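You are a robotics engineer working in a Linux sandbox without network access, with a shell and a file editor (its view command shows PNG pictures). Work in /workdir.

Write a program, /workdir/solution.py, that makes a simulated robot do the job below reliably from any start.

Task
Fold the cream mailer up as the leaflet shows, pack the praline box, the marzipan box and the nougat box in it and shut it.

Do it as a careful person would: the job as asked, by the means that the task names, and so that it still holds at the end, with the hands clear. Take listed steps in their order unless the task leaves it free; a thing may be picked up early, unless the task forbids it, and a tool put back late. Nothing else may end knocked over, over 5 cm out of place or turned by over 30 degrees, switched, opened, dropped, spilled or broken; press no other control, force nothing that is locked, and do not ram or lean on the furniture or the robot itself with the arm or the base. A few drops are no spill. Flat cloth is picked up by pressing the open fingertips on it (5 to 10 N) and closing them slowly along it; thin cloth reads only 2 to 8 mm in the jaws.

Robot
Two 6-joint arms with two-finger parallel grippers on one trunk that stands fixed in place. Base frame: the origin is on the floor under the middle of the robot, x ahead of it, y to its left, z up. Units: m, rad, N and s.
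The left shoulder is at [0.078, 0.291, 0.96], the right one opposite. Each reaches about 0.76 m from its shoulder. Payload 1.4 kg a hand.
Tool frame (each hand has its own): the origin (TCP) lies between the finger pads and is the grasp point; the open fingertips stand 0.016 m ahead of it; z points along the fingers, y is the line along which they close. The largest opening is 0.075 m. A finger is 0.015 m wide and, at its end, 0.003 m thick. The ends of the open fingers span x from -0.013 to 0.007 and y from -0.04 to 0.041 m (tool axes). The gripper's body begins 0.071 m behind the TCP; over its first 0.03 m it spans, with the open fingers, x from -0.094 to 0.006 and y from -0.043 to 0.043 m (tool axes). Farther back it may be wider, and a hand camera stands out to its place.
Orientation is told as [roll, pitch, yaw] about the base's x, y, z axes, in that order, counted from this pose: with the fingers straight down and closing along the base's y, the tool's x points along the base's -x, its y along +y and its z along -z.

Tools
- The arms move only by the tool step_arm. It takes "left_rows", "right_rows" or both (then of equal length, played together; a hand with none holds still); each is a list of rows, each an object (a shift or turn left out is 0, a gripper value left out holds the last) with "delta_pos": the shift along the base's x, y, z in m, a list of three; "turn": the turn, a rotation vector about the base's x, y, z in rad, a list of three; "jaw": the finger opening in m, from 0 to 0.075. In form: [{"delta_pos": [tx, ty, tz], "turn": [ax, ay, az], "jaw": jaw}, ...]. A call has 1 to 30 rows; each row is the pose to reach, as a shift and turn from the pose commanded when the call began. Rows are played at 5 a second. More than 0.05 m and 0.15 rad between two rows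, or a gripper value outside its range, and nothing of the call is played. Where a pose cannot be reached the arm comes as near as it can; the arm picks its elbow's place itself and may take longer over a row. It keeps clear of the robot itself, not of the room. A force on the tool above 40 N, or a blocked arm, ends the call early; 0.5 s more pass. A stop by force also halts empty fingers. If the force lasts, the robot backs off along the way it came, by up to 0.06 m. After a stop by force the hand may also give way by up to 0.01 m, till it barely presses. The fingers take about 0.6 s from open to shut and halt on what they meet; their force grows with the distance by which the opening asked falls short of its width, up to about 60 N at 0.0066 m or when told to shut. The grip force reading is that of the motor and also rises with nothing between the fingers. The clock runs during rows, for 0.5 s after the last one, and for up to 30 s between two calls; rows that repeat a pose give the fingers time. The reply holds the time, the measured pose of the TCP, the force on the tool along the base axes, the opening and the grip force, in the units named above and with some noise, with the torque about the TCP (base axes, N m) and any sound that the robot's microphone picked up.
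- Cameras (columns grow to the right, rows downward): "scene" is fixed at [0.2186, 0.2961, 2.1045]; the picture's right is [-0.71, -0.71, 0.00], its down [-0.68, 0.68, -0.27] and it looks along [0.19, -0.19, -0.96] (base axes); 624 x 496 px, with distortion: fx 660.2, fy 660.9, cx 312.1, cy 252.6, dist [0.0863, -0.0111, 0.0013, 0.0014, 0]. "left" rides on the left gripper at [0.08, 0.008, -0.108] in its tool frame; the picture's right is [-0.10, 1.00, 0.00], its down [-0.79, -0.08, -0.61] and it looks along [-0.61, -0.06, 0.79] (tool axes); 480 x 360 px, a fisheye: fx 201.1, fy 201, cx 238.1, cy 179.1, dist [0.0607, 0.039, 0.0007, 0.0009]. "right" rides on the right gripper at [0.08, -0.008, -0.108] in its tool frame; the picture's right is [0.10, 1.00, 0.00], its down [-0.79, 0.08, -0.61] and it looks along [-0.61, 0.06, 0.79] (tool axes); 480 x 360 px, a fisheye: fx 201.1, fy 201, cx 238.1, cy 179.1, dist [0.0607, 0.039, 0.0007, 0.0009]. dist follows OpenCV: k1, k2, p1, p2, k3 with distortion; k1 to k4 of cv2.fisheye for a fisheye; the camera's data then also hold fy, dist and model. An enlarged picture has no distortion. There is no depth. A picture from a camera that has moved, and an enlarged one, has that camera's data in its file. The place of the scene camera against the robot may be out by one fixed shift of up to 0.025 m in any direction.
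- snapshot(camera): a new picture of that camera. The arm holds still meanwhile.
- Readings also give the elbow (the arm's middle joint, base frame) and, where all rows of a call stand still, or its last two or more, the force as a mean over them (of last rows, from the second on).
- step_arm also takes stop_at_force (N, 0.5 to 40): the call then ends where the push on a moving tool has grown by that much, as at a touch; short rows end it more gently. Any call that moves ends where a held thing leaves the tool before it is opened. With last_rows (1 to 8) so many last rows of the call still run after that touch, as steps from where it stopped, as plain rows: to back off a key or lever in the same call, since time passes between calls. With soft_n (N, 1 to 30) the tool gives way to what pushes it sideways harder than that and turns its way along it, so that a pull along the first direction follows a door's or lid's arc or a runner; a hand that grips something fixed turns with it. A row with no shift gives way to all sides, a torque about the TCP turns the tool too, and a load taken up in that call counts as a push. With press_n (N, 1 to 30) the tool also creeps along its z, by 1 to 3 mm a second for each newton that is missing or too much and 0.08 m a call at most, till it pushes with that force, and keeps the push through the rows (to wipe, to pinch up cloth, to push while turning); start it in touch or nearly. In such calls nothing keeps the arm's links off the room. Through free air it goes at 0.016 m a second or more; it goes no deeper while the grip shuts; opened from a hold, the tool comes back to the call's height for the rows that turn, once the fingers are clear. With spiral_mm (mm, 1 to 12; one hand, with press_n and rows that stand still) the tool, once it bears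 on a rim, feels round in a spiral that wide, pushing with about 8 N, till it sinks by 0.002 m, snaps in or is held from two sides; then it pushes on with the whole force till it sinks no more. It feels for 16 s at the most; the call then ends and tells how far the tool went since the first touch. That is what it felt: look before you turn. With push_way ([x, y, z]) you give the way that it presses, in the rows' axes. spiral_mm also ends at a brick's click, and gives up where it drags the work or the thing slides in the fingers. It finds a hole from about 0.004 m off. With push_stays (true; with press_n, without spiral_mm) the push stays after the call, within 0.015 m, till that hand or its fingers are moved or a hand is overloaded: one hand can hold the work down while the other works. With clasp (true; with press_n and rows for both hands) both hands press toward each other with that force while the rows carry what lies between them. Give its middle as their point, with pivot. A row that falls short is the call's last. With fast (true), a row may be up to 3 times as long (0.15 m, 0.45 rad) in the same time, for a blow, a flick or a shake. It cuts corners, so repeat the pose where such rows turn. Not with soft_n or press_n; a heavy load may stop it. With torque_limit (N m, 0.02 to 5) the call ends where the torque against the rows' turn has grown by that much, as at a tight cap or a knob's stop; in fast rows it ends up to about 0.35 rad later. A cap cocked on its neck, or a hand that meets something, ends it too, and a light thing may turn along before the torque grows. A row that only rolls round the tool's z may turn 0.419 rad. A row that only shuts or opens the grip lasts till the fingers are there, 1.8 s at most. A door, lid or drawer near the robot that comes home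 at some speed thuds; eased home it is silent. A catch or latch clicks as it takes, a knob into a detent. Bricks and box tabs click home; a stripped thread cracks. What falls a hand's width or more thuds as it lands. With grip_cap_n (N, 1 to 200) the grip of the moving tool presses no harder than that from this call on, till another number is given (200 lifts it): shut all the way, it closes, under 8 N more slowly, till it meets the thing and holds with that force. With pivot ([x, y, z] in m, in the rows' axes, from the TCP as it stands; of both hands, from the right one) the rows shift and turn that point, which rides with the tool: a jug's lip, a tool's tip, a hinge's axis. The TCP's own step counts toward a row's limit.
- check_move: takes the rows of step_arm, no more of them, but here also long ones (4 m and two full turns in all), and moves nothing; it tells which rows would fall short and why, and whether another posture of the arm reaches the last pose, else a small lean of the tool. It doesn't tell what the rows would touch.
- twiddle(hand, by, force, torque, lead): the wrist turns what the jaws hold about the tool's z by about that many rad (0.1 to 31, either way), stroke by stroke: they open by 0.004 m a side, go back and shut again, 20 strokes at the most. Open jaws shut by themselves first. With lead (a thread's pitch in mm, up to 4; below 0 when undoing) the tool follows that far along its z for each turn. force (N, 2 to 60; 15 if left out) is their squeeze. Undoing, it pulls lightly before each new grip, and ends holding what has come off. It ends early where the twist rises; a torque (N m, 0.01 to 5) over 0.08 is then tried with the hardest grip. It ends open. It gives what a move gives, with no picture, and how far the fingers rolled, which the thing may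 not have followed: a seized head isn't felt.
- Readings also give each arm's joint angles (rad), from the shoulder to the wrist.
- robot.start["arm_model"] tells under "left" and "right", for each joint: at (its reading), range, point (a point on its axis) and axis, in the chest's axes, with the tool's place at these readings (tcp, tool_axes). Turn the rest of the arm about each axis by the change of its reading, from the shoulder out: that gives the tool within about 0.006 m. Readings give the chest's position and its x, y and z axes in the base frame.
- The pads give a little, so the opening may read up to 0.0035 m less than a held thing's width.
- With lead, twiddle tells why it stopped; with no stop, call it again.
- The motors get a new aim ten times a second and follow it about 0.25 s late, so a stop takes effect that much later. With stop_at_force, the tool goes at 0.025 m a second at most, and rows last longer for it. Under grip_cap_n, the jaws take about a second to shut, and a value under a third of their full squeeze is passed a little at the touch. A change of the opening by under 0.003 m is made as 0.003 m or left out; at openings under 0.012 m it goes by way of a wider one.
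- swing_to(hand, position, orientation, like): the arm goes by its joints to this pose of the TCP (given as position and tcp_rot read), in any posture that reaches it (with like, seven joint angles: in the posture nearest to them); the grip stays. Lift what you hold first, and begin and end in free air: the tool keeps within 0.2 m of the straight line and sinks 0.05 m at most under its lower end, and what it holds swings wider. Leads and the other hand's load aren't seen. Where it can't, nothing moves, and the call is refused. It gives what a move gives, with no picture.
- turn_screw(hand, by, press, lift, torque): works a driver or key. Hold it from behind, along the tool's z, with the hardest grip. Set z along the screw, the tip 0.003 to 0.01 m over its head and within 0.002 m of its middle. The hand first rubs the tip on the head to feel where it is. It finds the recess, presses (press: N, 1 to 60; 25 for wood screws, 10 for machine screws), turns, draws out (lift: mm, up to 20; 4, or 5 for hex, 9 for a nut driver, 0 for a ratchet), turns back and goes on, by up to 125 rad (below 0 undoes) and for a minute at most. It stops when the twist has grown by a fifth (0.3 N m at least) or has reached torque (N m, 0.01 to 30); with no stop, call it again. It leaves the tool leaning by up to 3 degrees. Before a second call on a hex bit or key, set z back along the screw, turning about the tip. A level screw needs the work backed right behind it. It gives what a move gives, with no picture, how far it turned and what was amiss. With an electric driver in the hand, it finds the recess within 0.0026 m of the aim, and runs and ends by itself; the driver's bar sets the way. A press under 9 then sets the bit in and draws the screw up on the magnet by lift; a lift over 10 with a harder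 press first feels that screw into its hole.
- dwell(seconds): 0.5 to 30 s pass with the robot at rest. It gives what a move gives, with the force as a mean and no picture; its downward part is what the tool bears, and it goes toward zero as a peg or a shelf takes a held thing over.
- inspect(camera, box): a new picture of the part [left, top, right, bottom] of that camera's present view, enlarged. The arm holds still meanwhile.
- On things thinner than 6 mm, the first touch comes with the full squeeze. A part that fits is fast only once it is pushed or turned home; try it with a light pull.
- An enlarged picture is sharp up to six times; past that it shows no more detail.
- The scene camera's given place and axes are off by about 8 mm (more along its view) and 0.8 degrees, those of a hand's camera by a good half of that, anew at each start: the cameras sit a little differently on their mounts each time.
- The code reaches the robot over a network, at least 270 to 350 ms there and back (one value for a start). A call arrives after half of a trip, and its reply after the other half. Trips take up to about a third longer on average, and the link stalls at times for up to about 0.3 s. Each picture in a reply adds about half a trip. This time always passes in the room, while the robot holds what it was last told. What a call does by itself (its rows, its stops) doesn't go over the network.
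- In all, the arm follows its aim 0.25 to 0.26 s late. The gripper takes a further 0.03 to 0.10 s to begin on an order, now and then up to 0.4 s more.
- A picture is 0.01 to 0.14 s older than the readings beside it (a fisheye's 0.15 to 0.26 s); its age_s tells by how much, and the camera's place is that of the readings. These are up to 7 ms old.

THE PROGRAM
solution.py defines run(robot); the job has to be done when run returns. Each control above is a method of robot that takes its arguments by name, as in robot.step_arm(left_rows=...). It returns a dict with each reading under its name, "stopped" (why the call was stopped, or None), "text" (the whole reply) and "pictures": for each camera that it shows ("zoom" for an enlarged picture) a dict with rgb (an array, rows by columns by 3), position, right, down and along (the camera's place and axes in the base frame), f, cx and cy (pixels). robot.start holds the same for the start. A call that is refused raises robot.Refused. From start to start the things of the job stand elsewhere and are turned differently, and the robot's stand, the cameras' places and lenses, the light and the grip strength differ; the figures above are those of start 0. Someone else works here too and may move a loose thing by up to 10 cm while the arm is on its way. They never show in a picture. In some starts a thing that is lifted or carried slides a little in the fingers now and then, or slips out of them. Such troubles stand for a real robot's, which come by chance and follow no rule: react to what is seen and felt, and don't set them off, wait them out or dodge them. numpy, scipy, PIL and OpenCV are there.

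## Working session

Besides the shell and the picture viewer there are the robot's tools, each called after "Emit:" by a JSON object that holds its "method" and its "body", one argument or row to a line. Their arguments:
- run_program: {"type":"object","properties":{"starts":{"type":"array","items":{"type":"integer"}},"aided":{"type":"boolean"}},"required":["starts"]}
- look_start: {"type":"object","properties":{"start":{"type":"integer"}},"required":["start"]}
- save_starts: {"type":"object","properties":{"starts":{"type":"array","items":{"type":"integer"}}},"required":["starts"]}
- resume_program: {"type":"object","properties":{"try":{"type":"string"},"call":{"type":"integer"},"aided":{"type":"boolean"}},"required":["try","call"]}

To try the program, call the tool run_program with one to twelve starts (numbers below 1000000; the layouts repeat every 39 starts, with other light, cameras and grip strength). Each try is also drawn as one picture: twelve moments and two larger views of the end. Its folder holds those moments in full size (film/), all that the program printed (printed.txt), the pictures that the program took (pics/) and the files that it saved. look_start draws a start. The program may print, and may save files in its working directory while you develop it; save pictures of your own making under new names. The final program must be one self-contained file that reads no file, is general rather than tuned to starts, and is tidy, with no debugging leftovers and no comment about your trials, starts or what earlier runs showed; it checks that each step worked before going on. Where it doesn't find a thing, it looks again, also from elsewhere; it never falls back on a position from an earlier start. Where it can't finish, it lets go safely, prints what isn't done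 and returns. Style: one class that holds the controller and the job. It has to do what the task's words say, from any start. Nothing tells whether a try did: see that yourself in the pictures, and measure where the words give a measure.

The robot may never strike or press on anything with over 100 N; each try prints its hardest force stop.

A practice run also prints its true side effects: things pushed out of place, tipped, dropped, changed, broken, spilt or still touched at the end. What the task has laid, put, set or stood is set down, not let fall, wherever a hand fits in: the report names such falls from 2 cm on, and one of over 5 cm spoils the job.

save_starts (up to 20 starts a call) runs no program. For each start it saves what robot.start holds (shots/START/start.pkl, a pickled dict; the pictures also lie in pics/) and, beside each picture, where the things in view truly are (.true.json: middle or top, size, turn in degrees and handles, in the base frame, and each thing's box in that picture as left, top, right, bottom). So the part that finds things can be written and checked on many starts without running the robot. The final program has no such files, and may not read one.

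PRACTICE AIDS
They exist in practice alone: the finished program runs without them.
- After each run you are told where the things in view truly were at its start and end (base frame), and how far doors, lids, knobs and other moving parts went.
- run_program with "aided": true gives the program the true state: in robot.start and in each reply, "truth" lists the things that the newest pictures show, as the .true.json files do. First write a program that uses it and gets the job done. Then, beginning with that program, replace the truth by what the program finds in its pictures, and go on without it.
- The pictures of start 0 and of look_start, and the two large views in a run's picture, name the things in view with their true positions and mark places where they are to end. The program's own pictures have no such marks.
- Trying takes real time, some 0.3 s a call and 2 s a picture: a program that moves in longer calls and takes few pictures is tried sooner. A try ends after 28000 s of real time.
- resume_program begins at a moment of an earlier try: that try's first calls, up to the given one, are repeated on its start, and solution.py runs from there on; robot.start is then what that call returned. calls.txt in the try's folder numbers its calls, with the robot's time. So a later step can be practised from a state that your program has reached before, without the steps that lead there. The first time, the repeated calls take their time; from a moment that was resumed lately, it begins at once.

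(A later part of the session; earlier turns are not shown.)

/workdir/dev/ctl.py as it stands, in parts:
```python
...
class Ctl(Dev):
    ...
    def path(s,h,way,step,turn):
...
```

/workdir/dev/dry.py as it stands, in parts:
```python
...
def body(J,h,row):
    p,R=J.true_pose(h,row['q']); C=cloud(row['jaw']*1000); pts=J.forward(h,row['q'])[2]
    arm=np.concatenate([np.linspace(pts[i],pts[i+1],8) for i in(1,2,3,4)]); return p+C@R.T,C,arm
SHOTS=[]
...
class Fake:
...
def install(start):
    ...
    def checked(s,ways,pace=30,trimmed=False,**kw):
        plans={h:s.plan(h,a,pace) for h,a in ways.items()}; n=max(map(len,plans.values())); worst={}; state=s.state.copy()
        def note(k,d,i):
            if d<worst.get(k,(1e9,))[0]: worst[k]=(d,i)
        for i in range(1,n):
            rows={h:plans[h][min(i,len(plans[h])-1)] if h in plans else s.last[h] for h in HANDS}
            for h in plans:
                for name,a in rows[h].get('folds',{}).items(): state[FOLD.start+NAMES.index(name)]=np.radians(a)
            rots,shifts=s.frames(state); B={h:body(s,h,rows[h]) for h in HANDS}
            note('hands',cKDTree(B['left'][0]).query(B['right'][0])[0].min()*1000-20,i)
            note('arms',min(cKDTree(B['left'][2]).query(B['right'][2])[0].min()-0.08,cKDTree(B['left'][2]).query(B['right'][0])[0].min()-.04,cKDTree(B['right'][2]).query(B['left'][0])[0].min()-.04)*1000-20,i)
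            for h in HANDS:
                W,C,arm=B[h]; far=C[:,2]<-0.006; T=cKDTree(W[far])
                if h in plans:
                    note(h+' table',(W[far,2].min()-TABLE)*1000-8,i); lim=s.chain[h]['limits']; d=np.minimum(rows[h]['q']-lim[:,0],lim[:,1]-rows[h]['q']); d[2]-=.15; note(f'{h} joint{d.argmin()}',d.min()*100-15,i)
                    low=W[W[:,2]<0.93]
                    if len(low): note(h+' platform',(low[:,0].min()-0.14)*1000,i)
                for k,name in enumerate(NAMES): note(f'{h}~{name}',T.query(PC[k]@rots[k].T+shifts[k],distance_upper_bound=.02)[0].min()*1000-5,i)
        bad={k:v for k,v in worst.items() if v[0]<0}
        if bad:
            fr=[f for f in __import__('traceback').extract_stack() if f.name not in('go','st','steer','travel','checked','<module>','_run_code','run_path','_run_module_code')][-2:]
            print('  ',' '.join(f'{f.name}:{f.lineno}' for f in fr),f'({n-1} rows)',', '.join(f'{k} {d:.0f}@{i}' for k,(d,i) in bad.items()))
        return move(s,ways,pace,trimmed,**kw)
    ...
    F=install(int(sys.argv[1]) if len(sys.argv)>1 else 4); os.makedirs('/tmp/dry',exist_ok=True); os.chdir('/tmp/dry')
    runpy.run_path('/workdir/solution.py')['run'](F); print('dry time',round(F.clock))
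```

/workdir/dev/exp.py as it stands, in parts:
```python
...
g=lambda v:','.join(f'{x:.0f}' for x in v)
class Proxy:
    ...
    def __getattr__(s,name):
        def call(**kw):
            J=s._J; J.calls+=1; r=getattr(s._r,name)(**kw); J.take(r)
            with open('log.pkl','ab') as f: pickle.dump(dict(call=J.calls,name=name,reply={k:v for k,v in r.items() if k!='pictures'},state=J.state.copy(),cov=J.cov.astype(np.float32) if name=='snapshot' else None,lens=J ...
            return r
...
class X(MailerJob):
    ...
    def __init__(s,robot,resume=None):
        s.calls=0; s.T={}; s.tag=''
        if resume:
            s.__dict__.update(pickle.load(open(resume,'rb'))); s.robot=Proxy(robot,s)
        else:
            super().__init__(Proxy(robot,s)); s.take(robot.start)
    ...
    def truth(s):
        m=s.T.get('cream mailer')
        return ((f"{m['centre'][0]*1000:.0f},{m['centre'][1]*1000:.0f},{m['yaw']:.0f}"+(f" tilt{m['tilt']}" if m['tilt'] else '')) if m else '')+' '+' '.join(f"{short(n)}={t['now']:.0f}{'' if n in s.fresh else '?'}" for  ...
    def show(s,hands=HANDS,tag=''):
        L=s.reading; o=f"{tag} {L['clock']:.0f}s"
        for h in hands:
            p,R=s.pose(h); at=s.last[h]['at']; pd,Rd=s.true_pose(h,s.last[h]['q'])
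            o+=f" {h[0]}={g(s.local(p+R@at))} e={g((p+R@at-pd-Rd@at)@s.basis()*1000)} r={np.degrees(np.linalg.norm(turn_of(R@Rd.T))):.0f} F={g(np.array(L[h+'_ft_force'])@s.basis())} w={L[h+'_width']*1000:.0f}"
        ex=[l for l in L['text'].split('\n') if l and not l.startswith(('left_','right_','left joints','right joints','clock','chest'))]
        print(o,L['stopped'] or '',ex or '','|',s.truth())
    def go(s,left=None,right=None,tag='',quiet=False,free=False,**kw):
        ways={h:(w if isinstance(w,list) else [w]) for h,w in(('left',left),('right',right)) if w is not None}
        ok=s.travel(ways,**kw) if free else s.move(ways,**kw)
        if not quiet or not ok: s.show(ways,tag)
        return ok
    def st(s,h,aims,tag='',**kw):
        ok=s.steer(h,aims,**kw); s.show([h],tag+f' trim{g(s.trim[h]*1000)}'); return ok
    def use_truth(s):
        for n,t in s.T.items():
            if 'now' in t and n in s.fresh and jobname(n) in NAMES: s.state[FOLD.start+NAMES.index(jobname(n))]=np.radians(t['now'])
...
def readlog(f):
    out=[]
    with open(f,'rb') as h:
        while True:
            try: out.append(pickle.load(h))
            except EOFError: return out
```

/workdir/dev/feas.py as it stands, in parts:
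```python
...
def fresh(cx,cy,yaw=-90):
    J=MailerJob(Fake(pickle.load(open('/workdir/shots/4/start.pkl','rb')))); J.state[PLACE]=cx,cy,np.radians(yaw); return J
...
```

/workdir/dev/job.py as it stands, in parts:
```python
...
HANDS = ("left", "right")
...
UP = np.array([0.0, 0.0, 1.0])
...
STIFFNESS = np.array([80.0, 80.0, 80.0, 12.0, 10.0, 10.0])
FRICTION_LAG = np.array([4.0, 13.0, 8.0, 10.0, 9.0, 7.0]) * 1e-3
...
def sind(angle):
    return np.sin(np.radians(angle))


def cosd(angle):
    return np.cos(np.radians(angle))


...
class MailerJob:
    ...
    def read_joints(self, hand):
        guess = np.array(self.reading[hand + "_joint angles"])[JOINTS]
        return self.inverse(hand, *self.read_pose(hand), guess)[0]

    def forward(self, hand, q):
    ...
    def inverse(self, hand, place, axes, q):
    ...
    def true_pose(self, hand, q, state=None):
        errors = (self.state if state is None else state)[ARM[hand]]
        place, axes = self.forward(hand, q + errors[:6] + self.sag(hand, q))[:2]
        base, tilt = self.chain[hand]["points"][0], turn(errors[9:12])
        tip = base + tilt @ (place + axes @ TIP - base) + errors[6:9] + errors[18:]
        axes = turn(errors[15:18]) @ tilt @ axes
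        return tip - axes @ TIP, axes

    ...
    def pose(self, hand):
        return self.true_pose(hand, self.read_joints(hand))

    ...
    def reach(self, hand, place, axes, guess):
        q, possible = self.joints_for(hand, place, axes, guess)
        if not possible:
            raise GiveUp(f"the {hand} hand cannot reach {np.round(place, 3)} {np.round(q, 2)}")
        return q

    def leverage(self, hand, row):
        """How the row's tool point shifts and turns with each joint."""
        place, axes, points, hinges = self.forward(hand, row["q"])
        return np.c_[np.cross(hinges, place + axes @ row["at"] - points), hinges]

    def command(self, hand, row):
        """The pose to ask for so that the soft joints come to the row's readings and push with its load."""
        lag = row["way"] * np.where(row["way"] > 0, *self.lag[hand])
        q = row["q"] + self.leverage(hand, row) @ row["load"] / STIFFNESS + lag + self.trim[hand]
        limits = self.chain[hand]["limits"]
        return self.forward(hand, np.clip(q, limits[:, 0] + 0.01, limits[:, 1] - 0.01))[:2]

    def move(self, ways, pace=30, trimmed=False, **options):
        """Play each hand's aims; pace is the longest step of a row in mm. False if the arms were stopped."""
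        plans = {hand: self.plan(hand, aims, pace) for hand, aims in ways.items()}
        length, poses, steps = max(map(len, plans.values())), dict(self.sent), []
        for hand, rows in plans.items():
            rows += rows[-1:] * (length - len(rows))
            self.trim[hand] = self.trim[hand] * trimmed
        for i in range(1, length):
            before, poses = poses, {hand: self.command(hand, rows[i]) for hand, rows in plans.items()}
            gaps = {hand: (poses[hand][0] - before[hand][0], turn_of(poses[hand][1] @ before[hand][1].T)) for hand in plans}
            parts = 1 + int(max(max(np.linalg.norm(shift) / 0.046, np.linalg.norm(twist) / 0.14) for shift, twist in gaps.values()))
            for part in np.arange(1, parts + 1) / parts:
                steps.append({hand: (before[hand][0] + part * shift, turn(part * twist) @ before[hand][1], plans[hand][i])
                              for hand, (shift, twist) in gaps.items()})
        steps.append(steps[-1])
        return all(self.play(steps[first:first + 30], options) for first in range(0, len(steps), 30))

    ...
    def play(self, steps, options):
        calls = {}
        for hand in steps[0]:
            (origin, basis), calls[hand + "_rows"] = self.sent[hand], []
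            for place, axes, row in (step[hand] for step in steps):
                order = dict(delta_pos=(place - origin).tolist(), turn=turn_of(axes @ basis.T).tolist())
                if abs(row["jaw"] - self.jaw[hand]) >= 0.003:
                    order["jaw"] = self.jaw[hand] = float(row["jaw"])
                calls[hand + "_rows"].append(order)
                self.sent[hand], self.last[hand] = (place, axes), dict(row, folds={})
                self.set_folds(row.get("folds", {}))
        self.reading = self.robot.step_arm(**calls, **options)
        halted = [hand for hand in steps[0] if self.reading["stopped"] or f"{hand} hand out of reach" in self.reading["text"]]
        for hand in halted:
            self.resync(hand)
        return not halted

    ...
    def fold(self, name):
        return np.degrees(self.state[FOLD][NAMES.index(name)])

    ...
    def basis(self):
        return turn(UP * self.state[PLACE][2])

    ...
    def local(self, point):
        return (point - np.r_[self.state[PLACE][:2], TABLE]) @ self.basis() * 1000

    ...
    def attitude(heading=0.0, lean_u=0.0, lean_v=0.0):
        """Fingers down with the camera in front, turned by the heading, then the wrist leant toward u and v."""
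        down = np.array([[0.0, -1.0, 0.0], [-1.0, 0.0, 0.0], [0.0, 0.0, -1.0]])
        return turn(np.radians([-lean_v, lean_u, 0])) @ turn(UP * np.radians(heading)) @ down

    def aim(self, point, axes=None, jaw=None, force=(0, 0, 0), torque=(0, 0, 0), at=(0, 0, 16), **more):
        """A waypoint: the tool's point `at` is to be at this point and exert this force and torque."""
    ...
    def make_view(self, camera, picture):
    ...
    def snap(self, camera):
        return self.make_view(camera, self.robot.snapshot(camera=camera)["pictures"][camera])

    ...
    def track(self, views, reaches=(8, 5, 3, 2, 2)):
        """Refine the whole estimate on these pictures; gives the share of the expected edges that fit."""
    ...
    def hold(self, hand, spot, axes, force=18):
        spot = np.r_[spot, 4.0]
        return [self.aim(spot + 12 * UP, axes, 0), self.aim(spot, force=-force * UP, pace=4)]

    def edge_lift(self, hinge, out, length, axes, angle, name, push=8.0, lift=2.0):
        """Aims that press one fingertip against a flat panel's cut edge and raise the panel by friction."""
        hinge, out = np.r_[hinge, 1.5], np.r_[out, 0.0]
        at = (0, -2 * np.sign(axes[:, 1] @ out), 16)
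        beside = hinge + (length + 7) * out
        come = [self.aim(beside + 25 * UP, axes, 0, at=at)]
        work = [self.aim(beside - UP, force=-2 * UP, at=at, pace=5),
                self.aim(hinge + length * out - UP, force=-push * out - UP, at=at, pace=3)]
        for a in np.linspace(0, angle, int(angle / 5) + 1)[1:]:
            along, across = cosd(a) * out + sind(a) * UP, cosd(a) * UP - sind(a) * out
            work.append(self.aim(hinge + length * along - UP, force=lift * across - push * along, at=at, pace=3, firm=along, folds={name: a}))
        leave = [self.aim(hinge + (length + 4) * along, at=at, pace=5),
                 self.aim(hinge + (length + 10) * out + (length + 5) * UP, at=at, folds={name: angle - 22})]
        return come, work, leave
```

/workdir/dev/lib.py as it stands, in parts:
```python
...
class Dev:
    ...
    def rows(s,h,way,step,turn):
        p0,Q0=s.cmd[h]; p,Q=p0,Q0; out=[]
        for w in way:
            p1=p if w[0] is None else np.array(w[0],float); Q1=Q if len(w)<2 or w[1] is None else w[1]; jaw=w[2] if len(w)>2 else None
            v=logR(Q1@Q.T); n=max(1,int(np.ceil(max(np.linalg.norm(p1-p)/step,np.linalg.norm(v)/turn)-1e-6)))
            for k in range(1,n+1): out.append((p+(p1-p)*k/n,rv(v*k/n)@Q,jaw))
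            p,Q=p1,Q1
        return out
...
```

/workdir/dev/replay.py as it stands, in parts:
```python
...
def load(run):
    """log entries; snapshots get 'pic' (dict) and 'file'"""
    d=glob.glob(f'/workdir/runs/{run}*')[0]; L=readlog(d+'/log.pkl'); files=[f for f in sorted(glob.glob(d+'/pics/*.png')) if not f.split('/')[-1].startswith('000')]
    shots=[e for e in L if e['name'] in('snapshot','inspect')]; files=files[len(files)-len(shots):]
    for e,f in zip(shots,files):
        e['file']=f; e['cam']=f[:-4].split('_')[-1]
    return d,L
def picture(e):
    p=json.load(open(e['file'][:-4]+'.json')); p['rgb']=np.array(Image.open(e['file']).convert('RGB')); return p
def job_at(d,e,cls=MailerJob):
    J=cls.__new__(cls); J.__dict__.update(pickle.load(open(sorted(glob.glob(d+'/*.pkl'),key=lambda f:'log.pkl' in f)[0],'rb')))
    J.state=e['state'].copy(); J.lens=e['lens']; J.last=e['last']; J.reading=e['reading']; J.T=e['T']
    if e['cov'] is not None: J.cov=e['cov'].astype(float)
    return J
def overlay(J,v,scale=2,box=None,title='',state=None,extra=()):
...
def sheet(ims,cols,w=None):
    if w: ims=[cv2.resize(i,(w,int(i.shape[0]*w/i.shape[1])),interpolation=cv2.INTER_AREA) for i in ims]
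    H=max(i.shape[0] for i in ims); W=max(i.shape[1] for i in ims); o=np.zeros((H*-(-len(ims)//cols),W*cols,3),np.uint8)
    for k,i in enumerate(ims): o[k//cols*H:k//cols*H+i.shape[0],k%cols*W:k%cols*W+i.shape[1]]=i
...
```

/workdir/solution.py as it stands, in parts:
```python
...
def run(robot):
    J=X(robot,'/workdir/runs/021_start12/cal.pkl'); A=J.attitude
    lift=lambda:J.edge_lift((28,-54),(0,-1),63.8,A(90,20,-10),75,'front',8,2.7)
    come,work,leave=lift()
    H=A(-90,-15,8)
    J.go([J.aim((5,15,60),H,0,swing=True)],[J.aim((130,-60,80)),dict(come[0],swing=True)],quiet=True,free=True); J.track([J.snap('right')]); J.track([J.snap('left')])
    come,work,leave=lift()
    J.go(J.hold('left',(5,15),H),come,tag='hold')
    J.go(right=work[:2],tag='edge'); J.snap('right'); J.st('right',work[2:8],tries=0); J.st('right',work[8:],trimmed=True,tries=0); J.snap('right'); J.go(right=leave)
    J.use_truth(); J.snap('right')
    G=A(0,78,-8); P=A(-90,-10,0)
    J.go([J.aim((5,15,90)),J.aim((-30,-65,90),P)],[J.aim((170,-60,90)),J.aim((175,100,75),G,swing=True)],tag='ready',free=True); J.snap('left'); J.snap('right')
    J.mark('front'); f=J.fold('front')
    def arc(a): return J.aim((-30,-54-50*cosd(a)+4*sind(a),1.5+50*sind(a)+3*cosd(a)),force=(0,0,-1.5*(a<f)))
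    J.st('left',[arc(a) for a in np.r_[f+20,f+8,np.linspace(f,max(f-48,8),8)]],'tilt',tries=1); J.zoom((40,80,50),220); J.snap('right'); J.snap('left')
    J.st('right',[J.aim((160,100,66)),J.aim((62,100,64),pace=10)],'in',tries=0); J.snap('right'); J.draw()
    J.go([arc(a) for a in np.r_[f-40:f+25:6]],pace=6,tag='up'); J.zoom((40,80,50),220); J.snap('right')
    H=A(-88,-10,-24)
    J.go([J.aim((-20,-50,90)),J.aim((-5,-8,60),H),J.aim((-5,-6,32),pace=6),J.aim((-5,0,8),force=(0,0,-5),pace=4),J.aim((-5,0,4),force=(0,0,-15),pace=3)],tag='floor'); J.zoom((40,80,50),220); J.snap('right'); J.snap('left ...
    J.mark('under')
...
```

```bash
cd /workdir; python3 - <<'E'
import re
s=open('dev/job.py').read()
old=s[s.index("        work = [self.aim(beside - UP"):s.index("        for a in np.linspace(0, angle, int(angle / 5)")]
new='''        work = [self.aim(beside, force=-3 * UP, at=at, pace=5), self.aim(beside, force=-3 * UP, at=at, rows=2),
                self.aim(hinge + length * out - UP, force=-push * out - 4 * UP, at=at, rows=5)]
'''
s=s.replace(old,new).replace("beside = hinge + (length + 7) * out","beside = hinge + (length + 6) * out - 1.5 * UP")
open('dev/job.py','w').write(s)
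s=open('solution.py').read()
s=s.replace("A(90,20,-10),75,'front',8,2.7)","A(90,15,-3),75,'front',7,2.7)")
s=s.replace("""J.go(right=work[:2],tag='edge'); J.snap('right'); J.st('right',work[2:8],tries=0); J.st('right',work[8:],trimmed=True,tries=0); J.snap('right'); J.go(right=leave)
    J.use_truth(); J.snap('right')""","""J.go(right=work[:2],tag='down'); J.go(right=work[2],tag='edge'); J.snap('right'); J.st('right',work[3:9],tries=0); J.st('right',work[9:],trimmed=True,tries=0); J.snap('right'); J.go(right=leave)
    J.use_truth(); J.snap('right')
    if J.fold('front')<30 or (J.T['cream mailer front wall']['now']<30 and not J.dry): return""")
s=s.replace("H=A(-90,-15,8)","H=A(-90,-18,10)")
open('solution.py','w').write(s)
E
python3 dev/dry.py 12 2>&1 | head -4
```

```text
   run:11 (6 rows) arms -10@6
   run:11 (6 rows) arms -24@6
   run:11 (7 rows) arms -26@3
[front] 38s
```

```bash
cd /workdir; python3 - <<'E'
s=open('dev/job.py').read()
old=s[s.index("    def edge_lift("):]
new='''    def edge_lift(self, hinge, out, length, axes, angle, name, push=8.0, lift=2.0, holder=None):
        """Aims that press one fingertip against a flat panel's cut edge and raise the panel by friction."""
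        hinge, out = np.r_[hinge, 1.5], np.r_[out, 0.0]
        at, side = (0, -2 * np.sign(axes[:, 1] @ out), 16), np.cross(UP, out)
        beside = hinge + (length + 6) * out - 1.5 * UP

        def load(point, along, across):
            force = across - push * along
            toward = -out if holder is None else np.r_[holder, 0] - point
            return force + side * (force @ out) * (toward @ side) / (toward @ out)

        come = [self.aim(beside + 25 * UP, axes, 0, at=at)]
        edge = hinge + length * out - UP
        work = [self.aim(beside, force=-3 * UP, at=at, pace=5), self.aim(beside, force=-3 * UP, at=at, rows=2),
                self.aim(edge, force=load(edge, out, -4 * UP), at=at, rows=5)]
        for a in np.linspace(0, angle, int(angle / 5) + 1)[1:]:
            along, across = cosd(a) * out + sind(a) * UP, cosd(a) * UP - sind(a) * out
            edge = hinge + length * along - UP
            work.append(self.aim(edge, force=load(edge, along, lift * across), at=at, pace=3, firm=along, folds={name: a}))
        leave = [self.aim(hinge + (length + 4) * along, at=at, pace=5),
                 self.aim(hinge + (length + 10) * out + (length + 5) * UP, at=at, folds={name: angle - 22})]
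        return come, work, leave
'''
s=s.replace(old,new); open('dev/job.py','w').write(s)
s=open('dev/dry.py').read()
s=s.replace("""            note('hands',""","""            Cm={h:body(s,h,dict(rows[h],q=s.inverse(h,*s.command(h,rows[h]),rows[h]['q'])[0])) if np.abs(rows[h]['load']).max()>3 else B[h] for h in HANDS}
            note('cmd hands',cKDTree(Cm['left'][0]).query(Cm['right'][0])[0].min()*1000-10,i)
            note('hands',""")
s=s.replace("arm=np.concatenate([np.linspace(pts[i],pts[i+1],8) for i in(1,2,3,4)])","arm=np.concatenate([np.linspace(pts[i],pts[i+1],8) for i in(1,2,3)])")
open('dev/dry.py','w').write(s)
s=open('solution.py').read()
s=s.replace("J.edge_lift((28,-54),(0,-1),63.8,A(90,15,-3),75,'front',7,2.7)","J.edge_lift((48,-54),(0,-1),63.8,A(90,18,-5),75,'front',6.5,2.7,(-5,18))").replace("(5,15","(-5,18")
open('solution.py','w').write(s)
E
python3 dev/dry.py 12 2>&1 | head -4; python3 - <<'E'
import sys; sys.path.insert(0,'/workdir/dev')
from feas import *
np.set_printoptions(precision=3,suppress=True)
J=fresh(0.41,0.17); a=J.aim((0,0,0),J.attitude()); q=J.reach('left',a['point']-a['axes']@a['at'],a['axes'],J.chain['left']['rest']); p,R,pts,ax=J.forward('left',q); print((pts-p)@R)
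E
```

```text
[front] 38s
   run:18 (3 rows) left~front -3@3
   run:18 (3 rows) left~front -5@2
   run:18 (1 rows) left~front -4@1
[[ 0.35   0.13  -0.182]
 [ 0.331  0.124 -0.223]
 [ 0.143  0.062 -0.398]
 [-0.044 -0.    -0.24 ]
 [-0.082 -0.012 -0.166]
 [-0.044 -0.    -0.131]]
```

Emit:
{"method": "resume_program", "body": {
  "try": "021_start12",
  "call": 19,
  "aided": true
}}

```text
start 12: the program ran to its end; ended at 75 s after 15 calls; force stops 0; side effects: parcel is still touched; picture: runs/023_start12/film.png
truly, at the start (base frame, m): cream mailer middle [0.421, 0.167, 0.721], turned -84.0 degrees; praline box middle [0.623, -0.085, 0.739], turned -102.0 degrees; cream mailer inside top [0.425, 0.168, 0.723], turned -84.0 degrees; marzipan box middle [0.607, -0.161, 0.738], turned -102.0 degrees; nougat box middle [0.59, -0.237, 0.738], turned -102.0 degrees; cream mailer front wall middle [0.336, 0.158, 0.721], turned to 0.0 degrees (shut 90.0, open 0.0); cream mailer right front ear middle [0.348, 0.05, 0.721], turned to -0.0 degrees (shut 90.0, open 0.0); cream mailer right outer wall middle [0.433, 0.048, 0.721], turned to -0.0 degrees (shut 90.0, open 0.0); cream mailer left front ear middle [0.326, 0.267, 0.721], turned to -0.0 degrees (shut 90.0, open 0.0); cream mailer right wall top middle [0.437, 0.013, 0.721], turned to 0.0 degrees (shut 90.0, open 0.0); cream mailer right inner wall middle [0.441, -0.021, 0.721], turned to 0.0 degrees (shut 90.0, open 0.0); cream mailer left outer wall middle [0.408, 0.287, 0.721], turned to -0.0 degrees (shut 90.0, open 0.0); cream mailer back wall middle [0.506, 0.176, 0.721], turned to -0.0 degrees (shut 90.0, open 0.0); cream mailer right back ear middle [0.516, 0.068, 0.721],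 turned to 0.0 degrees (shut 90.0, open 0.0); cream mailer left wall top middle [0.405, 0.321, 0.721], turned to 0.0 degrees (shut 90.0, open 0.0); cream mailer left back ear middle [0.493, 0.284, 0.721], turned to 0.0 degrees (shut 90.0, open 0.0)
truly, at the end (base frame, m): cream mailer middle [0.421, 0.167, 0.721], turned -84.0 degrees; praline box middle [0.623, -0.085, 0.739], turned -102.0 degrees; cream mailer inside top [0.425, 0.168, 0.723], turned -84.0 degrees; marzipan box middle [0.607, -0.161, 0.738], turned -102.0 degrees; nougat box middle [0.59, -0.237, 0.738], turned -102.0 degrees; cream mailer back wall middle [0.506, 0.176, 0.721], turned to 0.0 degrees (shut 90.0, open 0.0); cream mailer front wall middle [0.336, 0.158, 0.722], turned to 1.3 degrees (shut 90.0, open 0.0); cream mailer right front ear middle [0.349, 0.05, 0.722], turned to 0.0 degrees (shut 90.0, open 0.0); cream mailer left outer wall middle [0.408, 0.287, 0.722], turned to 0.0 degrees (shut 90.0, open 0.0); cream mailer left back ear middle [0.493, 0.284, 0.722], turned to 0.0 degrees (shut 90.0, open 0.0); cream mailer right outer wall middle [0.433, 0.048, 0.721], turned to 0.0 degrees (shut 90.0, open 0.0); cream mailer right back ear middle [0.516, 0.068, 0.722], turned to 0.0 degrees (shut 90.0, open 0.0); cream mailer left front ear middle [0.326, 0.267, 0.722], turned to 0.0 degrees (shut 90.0, open 0.0); cream mailer left wall top middle [0.405, 0.321, 0.722], turned to -0.0 degrees (shut 90.0, open 0.0); cream mailer lid middle [0.589, 0.185, 0.721], turned to 0.0 degrees (shut 90.0, open 0.0); cream mailer right wall top middle [0.437, 0.013, 0.722], turned to -0.0 degrees (shut 90.0, open 0.0)
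truly, parts that move: cream mailer front wall turns from 90 (shut) to 0 (open) degrees: 0 at the start, 0 to 1.3 on the way, 1.3 at the end; cream mailer right front ear turns from 90 (shut) to 0 (open) degrees: -0 at the start, -0 to -0 on the way, 0 at the end; cream mailer right outer wall turns from 90 (shut) to 0 (open) degrees: -0 at the start, -0 to -0 on the way, 0 at the end; cream mailer left front ear turns from 90 (shut) to 0 (open) degrees: -0 at the start, -0 to -0 on the way, 0 at the end; cream mailer right wall top turns from 90 (shut) to 0 (open) degrees: 0 at the start, 0 to 0 on the way, -0 at the end; cream mailer right inner wall turns from 90 (shut) to 0 (open) degrees: 0 at the start, 0 to 0 on the way, -0 at the end; cream mailer left outer wall turns from 90 (shut) to 0 (open) degrees: -0 at the start, -0 to -0 on the way, 0 at the end; cream mailer back wall turns from 90 (shut) to 0 (open) degrees: -0 at the start, -0 to -0 on the way, 0 at the end
hold 54s l=-8,14,3 e=-3,-4,-1 r=1 F=0,0,19 w=0 r=48,-123,26 e=-0,1,1 r=0 F=0,-0,0 w=0   | 421,167,-84 
down 56s r=55,-129,2 e=7,-5,2 r=1 F=3,-2,9 w=0   | 421,167,-84 
edge 59s r=50,-112,3 e=2,5,2 r=1 F=1,-5,4 w=0   | 421,167,-84 
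 trim-12,42,15,75,34,5 64s r=50,-66,42 e=2,43,10 r=9 F=-1,-0,-1 w=0   | 421,167,-84 
 trim-8,45,21,93,6,7 71s r=78,-67,26 e=30,4,-36 r=6 F=2,-3,1 w=0   | 421,167,-84 
 74s r=48,-127,69 e=-0,0,-1 r=0 F=-2,3,-0 w=0   | 421,167,-84
```

```bash
cd /workdir; cat > dev/log.py <<'E'
import sys; sys.path.insert(0,'/workdir/dev')
from replay import *
# usage: log.py run first last [pics]
d,L=load(sys.argv[1]); a,b=int(sys.argv[2]),int(sys.argv[3]); ims=[]; hands=[h for h in HANDS if h[0] in (sys.argv[4] if len(sys.argv)>4 else 'lr')]
for e in L:
    if not a<=e['call']<=b: continue
    J=job_at(d,e,X); J.fresh=set(e['T'])
    if e['name']=='step_arm':
        J.reading=dict(J.reading,**e['reply']); o=''
        for h in hands:
            p,R=J.pose(h); q=J.read_joints(h); qs=J.inverse(h,*e['sent'][h],q)[0]; at=e['last'][h]['at']; pd,Rd=J.true_pose(h,e['last'][h]['q'])
            Lv=J.leverage(h,dict(q=q,at=at)); F=np.linalg.lstsq(Lv[:,:3]/np.sqrt(STIFFNESS)[:,None],(qs-q)*np.sqrt(STIFFNESS),rcond=None)[0]@J.basis()
            o+=f" {h[0]}={g(J.local(p+R@at))} aim={g(J.local(pd+Rd@at))} F={F.round(1)} w={J.reading[h+'_width']*1000:.0f}"
        print(e['call'],o,J.truth())
    elif e['name']=='snapshot' and e['cam'] in HANDS:
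        v=J.make_view(e['cam'],picture(e)); ims.append(overlay(J,v,2,title=str(e['call'])))
    elif e['name']=='inspect': ims.append(np.ascontiguousarray(picture(e)['rgb'])); cv2.putText(ims[-1],str(e['call']),(4,14),0,.5,(255,255,0),1,cv2.LINE_AA)
if ims: sheet(ims,min(3,len(ims)),560)
E
python3 dev/log.py 023 23 32 r; python3 - <<'E'
import sys; sys.path.insert(0,'/workdir/dev')
from replay import *
d,L=load('023'); e=[e for e in L if e['name']=='snapshot'][2]; J=job_at(d,e); v=J.make_view(e['cam'],picture(e))
sheet([overlay(J,v,8,(215,120,295,190)),cv2.resize(v['rgb'][120:190,215:295],None,fx=8,fy=8,interpolation=cv2.INTER_CUBIC)],2)
E
```

```text
Traceback (most recent call last):
  File "/workdir/dev/log.py", line 11, in <module>
    p,R=J.pose(h); q=J.read_joints(h); qs=J.inverse(h,*e['sent'][h],q)[0]; at=e['last'][h]['at']; pd,Rd=J.true_pose(h,e['last'][h]['q'])
        ~~~~~~^^^
  File "/workdir/dev/job.py", line 229, in pose
    return self.true_pose(hand, self.read_joints(hand))
                                ~~~~~~~~~~~~~~~~^^^^^^
  File "/workdir/dev/job.py", line 181, in read_joints
    return self.inverse(hand, *self.read_pose(hand), guess)[0]
           ~~~~~~~~~~~~^^^^^^^^^^^^^^^^^^^^^^^^^^^^^^^^^^^^
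  File "/workdir/dev/job.py", line 194, in inverse
    limits = self.chain[hand]["limits"]
             ^^^^^^^^^^
AttributeError: 'X' object has no attribute 'chain'
Traceback (most recent call last):
  File "<stdin>", line 3, in <module>
  File "/workdir/dev/job.py", line 412, in make_view
    axes = view["axes"] @ self.mount[camera][1].T
                          ^^^^^^^^^^
AttributeError: 'MailerJob' object has no attribute 'mount'
```

View /tmp/m.png

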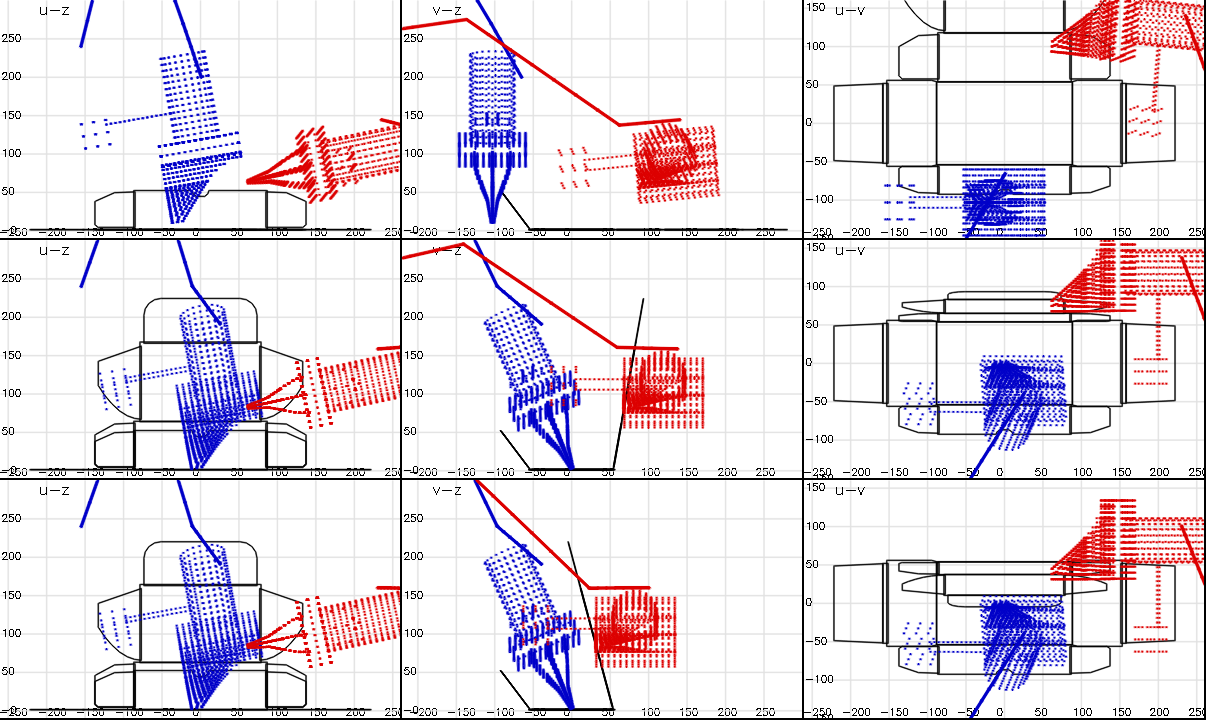

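```bash
cd /workdir; python3 - <<'E'
s=open('dev/replay.py').read()
s=s.replace("""pickle.load(open(sorted(glob.glob(d+'/*.pkl'),key=lambda f:'log.pkl' in f)[0],'rb'))""","""pickle.load(open(sorted(glob.glob(d+'/*.pkl')+glob.glob('/workdir/runs/*_'+d.split('_')[-1]+'/*.pkl'),key=lambda f:'log.pkl' in f)[0],'rb'))""")
open('dev/replay.py','w').write(s)
E
python3 dev/log.py 023 23 32 r; python3 - <<'E'
import sys; sys.path.insert(0,'/workdir/dev')
from replay import *
d,L=load('023'); e=[e for e in L if e['name']=='snapshot'][2]; J=job_at(d,e); v=J.make_view(e['cam'],picture(e))
sheet([overlay(J,v,6,(205,115,295,190)),cv2.resize(v['rgb'][115:190,205:295],None,fx=6,fy=6,interpolation=cv2.INTER_CUBIC)],2)
E
```

```text
23  r=48,-123,26 aim=48,-124,25 F=[-0.8 -0.2 -1.8] w=0 421,167,-84 
24  r=55,-129,2 aim=48,-124,-0 F=[-2.6  1.2 -8.4] w=0 421,167,-84 
25  r=50,-112,3 aim=48,-118,0 F=[-3.5  6.6 -6.7] w=0 421,167,-84 
27  r=24,-66,47 aim=48,-116,17 F=[ 0.7 -0.2  2.5] w=0 421,167,-84 
28  r=50,-66,42 aim=48,-109,32 F=[0.4 0.2 0.5] w=0 421,167,-84 
29  r=64,-68,37 aim=48,-99,46 F=[-0.4  0.8 -1.9] w=0 421,167,-84 
30  r=72,-69,28 aim=48,-86,56 F=[-0.3  0.6 -1.6] w=0 421,167,-84 
31  r=78,-67,26 aim=48,-71,62 F=[-0.1  0.6 -1.7] w=0 421,167,-84 
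```

View /tmp/m.png

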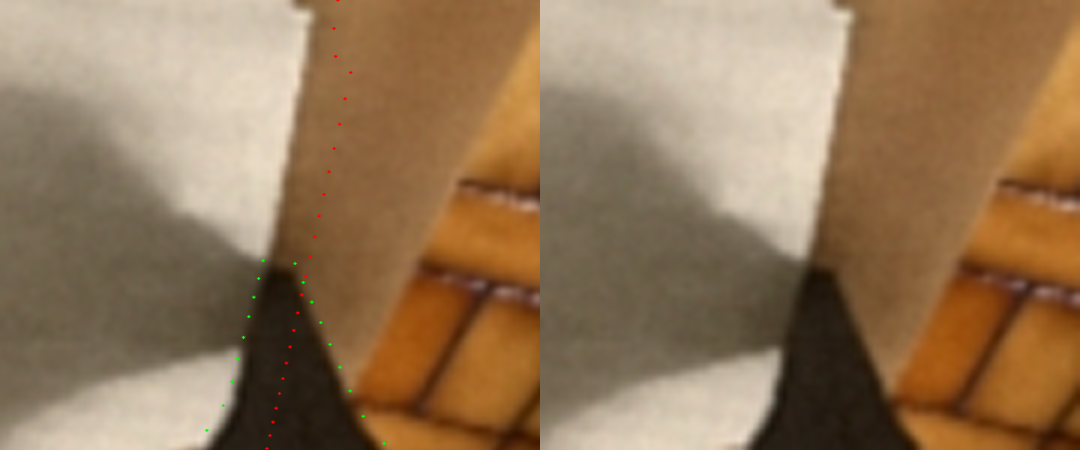

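```bash
cd /workdir; python3 - <<'E'
s=open('dev/job.py').read()
s=s.replace("at, side = (0, -2 * np.sign(axes[:, 1] @ out), 16), np.cross(UP, out)","at, side = (0, 14 * np.sign(axes[:, 1] @ out), 16), np.cross(UP, out)")
s=s.replace("come = [self.aim(beside + 25 * UP, axes, 0, at=at)]","come = [self.aim(beside + 25 * UP, axes, 28, at=at)]")
s=s.replace("force=load(edge, along, lift * across)","force=load(edge, along, lift * min(1, a / 20) * across)")
open('dev/job.py','w').write(s)
s=open('solution.py').read()
s=s.replace("J.edge_lift((48,-54),(0,-1),63.8,A(90,18,-5),75,'front',6.5,2.7,(-5,18))","J.edge_lift((42,-54),(0,-1),63.8,A(90,12,-16),75,'front',8,2.7,(0,18))").replace("(-5,18","(0,18")
s=s.replace("J.aim((175,100,75),G,swing=True)","J.aim((175,100,75),G,0,swing=True)")
open('solution.py','w').write(s)
E
python3 dev/dry.py 12 2>&1 | head -4
```

```text
   run:11 (6 rows) cmd hands -5@2
   run:11 (6 rows) cmd hands -6@1
   run:11 (6 rows) cmd hands -8@6
   run:11 (6 rows) cmd hands -8@6
```

```bash
cd /workdir; sed -i 's/(0,18/(-5,27/g; s/H=A(-90,-18,10)/H=A(-90,-18,14)/' solution.py; python3 dev/dry.py 12 2>&1 | head -4
```

```text
[front] 38s
   run:18 (3 rows) left~front -3@3
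   run:18 (3 rows) left~front -5@2
   run:18 (1 rows) left~front -4@1
```

Emit:
{"method": "resume_program", "body": {
  "try": "021_start12",
  "call": 19,
  "aided": true
}}

```text
start 12: the program ran to its end; ended at 73 s after 15 calls; force stops 0; side effects: parcel is still touched; picture: runs/024_start12/film.png
truly, at the start (base frame, m): cream mailer middle [0.421, 0.167, 0.721], turned -84.0 degrees; praline box middle [0.623, -0.085, 0.739], turned -102.0 degrees; cream mailer inside top [0.425, 0.168, 0.723], turned -84.0 degrees; marzipan box middle [0.607, -0.161, 0.738], turned -102.0 degrees; nougat box middle [0.59, -0.237, 0.738], turned -102.0 degrees; cream mailer front wall middle [0.336, 0.158, 0.721], turned to 0.0 degrees (shut 90.0, open 0.0); cream mailer right front ear middle [0.348, 0.05, 0.721], turned to -0.0 degrees (shut 90.0, open 0.0); cream mailer right outer wall middle [0.433, 0.048, 0.721], turned to -0.0 degrees (shut 90.0, open 0.0); cream mailer left front ear middle [0.326, 0.267, 0.721], turned to -0.0 degrees (shut 90.0, open 0.0); cream mailer right wall top middle [0.437, 0.013, 0.721], turned to 0.0 degrees (shut 90.0, open 0.0); cream mailer right inner wall middle [0.441, -0.021, 0.721], turned to 0.0 degrees (shut 90.0, open 0.0); cream mailer left outer wall middle [0.408, 0.287, 0.721], turned to -0.0 degrees (shut 90.0, open 0.0); cream mailer back wall middle [0.506, 0.176, 0.721], turned to -0.0 degrees (shut 90.0, open 0.0); cream mailer right back ear middle [0.516, 0.068, 0.721], turned to 0.0 degrees (shut 90.0, open 0.0); cream mailer left wall top middle [0.405, 0.321, 0.721], turned to 0.0 degrees (shut 90.0, open 0.0); cream mailer left back ear middle [0.493, 0.284, 0.721], turned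 to 0.0 degrees (shut 90.0, open 0.0)
truly, at the end (base frame, m): cream mailer middle [0.421, 0.167, 0.721], turned -84.0 degrees; praline box middle [0.623, -0.085, 0.739], turned -102.0 degrees; cream mailer inside top [0.425, 0.168, 0.723], turned -84.0 degrees; marzipan box middle [0.607, -0.161, 0.738], turned -102.0 degrees; nougat box middle [0.59, -0.237, 0.738], turned -102.0 degrees; cream mailer back wall middle [0.506, 0.176, 0.721], turned to 0.0 degrees (shut 90.0, open 0.0); cream mailer front wall middle [0.336, 0.158, 0.722], turned to 0.8 degrees (shut 90.0, open 0.0); cream mailer right front ear middle [0.349, 0.05, 0.722], turned to -0.0 degrees (shut 90.0, open 0.0); cream mailer left back ear middle [0.493, 0.284, 0.721], turned to 0.0 degrees (shut 90.0, open 0.0); cream mailer left outer wall middle [0.408, 0.287, 0.721], turned to 0.0 degrees (shut 90.0, open 0.0); cream mailer right outer wall middle [0.433, 0.048, 0.721], turned to 0.0 degrees (shut 90.0, open 0.0); cream mailer right back ear middle [0.516, 0.068, 0.722], turned to 0.0 degrees (shut 90.0, open 0.0); cream mailer lid middle [0.589, 0.185, 0.721], turned to -0.0 degrees (shut 90.0, open 0.0); cream mailer right wall top middle [0.437, 0.013, 0.722], turned to -0.0 degrees (shut 90.0, open 0.0); cream mailer left wall top middle [0.405, 0.321, 0.722], turned to -0.0 degrees (shut 90.0, open 0.0); cream mailer left front ear middle [0.326, 0.267, 0.722], turned to -0.0 degrees (shut 90.0, open 0.0)
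truly, parts that move: cream mailer front wall turns from 90 (shut) to 0 (open) degrees: 0 at the start, 0 to 0.8 on the way, 0.8 at the end; cream mailer right front ear turns from 90 (shut) to 0 (open) degrees: -0 at the start, -0 to -0 on the way, -0 at the end; cream mailer right outer wall turns from 90 (shut) to 0 (open) degrees: -0 at the start, -0 to -0 on the way, 0 at the end; cream mailer left front ear turns from 90 (shut) to 0 (open) degrees: -0 at the start, -0 to -0 on the way, -0 at the end; cream mailer right wall top turns from 90 (shut) to 0 (open) degrees: 0 at the start, 0 to 0 on the way, -0 at the end; cream mailer right inner wall turns from 90 (shut) to 0 (open) degrees: 0 at the start, 0 to 0 on the way, -0 at the end; cream mailer left outer wall turns from 90 (shut) to 0 (open) degrees: -0 at the start, -0 to -0 on the way, 0 at the end; cream mailer back wall turns from 90 (shut) to 0 (open) degrees: -0 at the start, -0 to -0 on the way, 0 at the end
hold 54s l=-7,26,3 e=-2,-1,-1 r=1 F=1,1,19 w=0 r=43,-124,24 e=0,0,-1 r=0 F=0,-1,0 w=28   | 421,167,-84 
down 56s r=48,-128,2 e=6,-4,2 r=1 F=4,-3,8 w=28   | 421,167,-84 
edge 59s r=45,-112,3 e=3,6,3 r=1 F=5,-10,5 w=29   | 421,167,-84 
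 trim-12,26,15,72,31,0 64s r=45,-64,39 e=3,45,7 r=9 F=-1,-0,-1 w=28   | 421,167,-84 
 trim-2,38,24,79,-9,8 70s r=72,-72,22 e=30,-2,-40 r=6 F=1,-2,1 w=28   | 421,167,-84 
 73s r=46,-52,64 e=0,0,0 r=0 F=1,0,-1 w=28  ['right hand out of reach, approached as far as the arm can: row 4 (row 4: the arm would meet the other arm; short by 0.007 m and 0.017 rad)'] | 421,167,-84
```

```bash
cd /workdir; python3 - <<'E'
s=open('dev/exp.py').read()
s=s.replace("""        if resume:
            s.__dict__.update(pickle.load(open(resume,'rb'))); s.robot=Proxy(robot,s)""","""        if isinstance(resume,tuple):
            d=glob.glob(f'/workdir/runs/{resume[0]}_*')[0]; e=[e for e in readlog(d+'/log.pkl') if e['call']==resume[1]][0]
            s.__dict__.update(e['all']); s.robot=Proxy(robot,s)
            if e['name'] not in('snapshot','inspect'): s.reading=e['reply']
        elif resume:
            s.__dict__.update(pickle.load(open(resume,'rb'))); s.robot=Proxy(robot,s)""")
s=s.replace("tag=J.tag),f)","tag=J.tag,all={k:v for k,v in J.__dict__.items() if k not in('robot','reading')}|dict(reading={k:v for k,v in J.reading.items() if k!='pictures'})),f)")
s=s.replace(""" F={g(np.array(L[h+'_ft_force'])@s.basis())}""",""" F={','.join(f'{x:.1f}' for x in s.force(h)@s.basis())}""")
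s=s.replace("""        print(o,L['stopped']""","""        print(f'#{s.calls}',o,L['stopped']""")
open('dev/exp.py','w').write(s)
s=open('dev/job.py').read()
s=s.replace('''    def move(self, ways''','''    def force(self, hand):
        """The force that the tool exerts, from how far the joints stay behind their command."""
        row, q = self.last[hand], self.read_joints(hand)
        behind = self.inverse(hand, *self.sent[hand], q)[0] - q - row["way"] * np.where(row["way"] > 0, *self.lag[hand])
        weight = 1 / FRICTION_LAG
        return np.linalg.lstsq(self.leverage(hand, dict(row, q=q))[:, :3] * (weight / STIFFNESS)[:, None], behind * weight)[0]

    def move(self, ways''')
open('dev/job.py','w').write(s)
s=open('dev/replay.py').read()
s=s.replace("""    J=cls.__new__(cls); J.__dict__.update(""","""    J=cls.__new__(cls); J.__dict__.update(e['all'] if 'all' in e else """)
open('dev/replay.py','w').write(s)
E
cat > solution.py <<'E'
import sys, re; sys.path.insert(0,'/workdir/dev')
from exp import *
def run(robot):
    J=X(robot,'/workdir/runs/021_start12/cal.pkl'); A=J.attitude
    H=A(-90,-18,14); at=(0,14*np.sign(A(90)[:,1]@(0,-1,0)),16)
    J.go([J.aim((15,32,60),H,0,swing=True)],[J.aim((130,-60,80)),J.aim((30,-124,25),A(90,12,-16),28,at=at,swing=True)],quiet=True,free=True); J.track([J.snap('right')]); J.track([J.snap('left')])
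    J.go(J.hold('left',(15,32),H,22),tag='hold')
    for ax,push,u in (((90,12,-16),8,30),((90,12,-30),8,40),((90,0,-16),11,25)):
        J.go(right=J.aim((u,-124,20),A(*ax),at=at),quiet=True)
        J.go(right=[J.aim((u,-124,0),force=(0,0,-2),at=at,pace=5),J.aim((u,-124,0),force=(0,0,-2),at=at,rows=2),J.aim((u,-117,0),force=(0,push,-3),at=at,rows=5)],tag=str(ax))
        p=J.local((lambda pr:pr[0]+pr[1]@np.array(at)/1000)(J.pose('right')))
        for fz,z in((0,0),(1,2),(2,5),(3,9),(3.5,14),(3.5,20)):
            a=np.degrees(z/63)
            J.go(right=J.aim((u,-117+63*(1-cosd(a)),z),force=(0,push*cosd(a)+fz*sind(a),fz*cosd(a)-push*sind(a)),at=at,rows=3),tag=f' {fz}')
            if np.abs(J.force('right')@J.basis()[:,1])<3 and not J.dry: break
        J.snap('right')
        J.go(right=[J.aim((u,-122,z+2),at=at,rows=4),J.aim((u,-130,40),at=at)],tag='off')
        if J.T['cream mailer front wall']['now']>4: break
E
python3 dev/dry.py 12 2>&1 | head
```

```text
   run:17 (7 rows) arms -4@7
dry time 63
```

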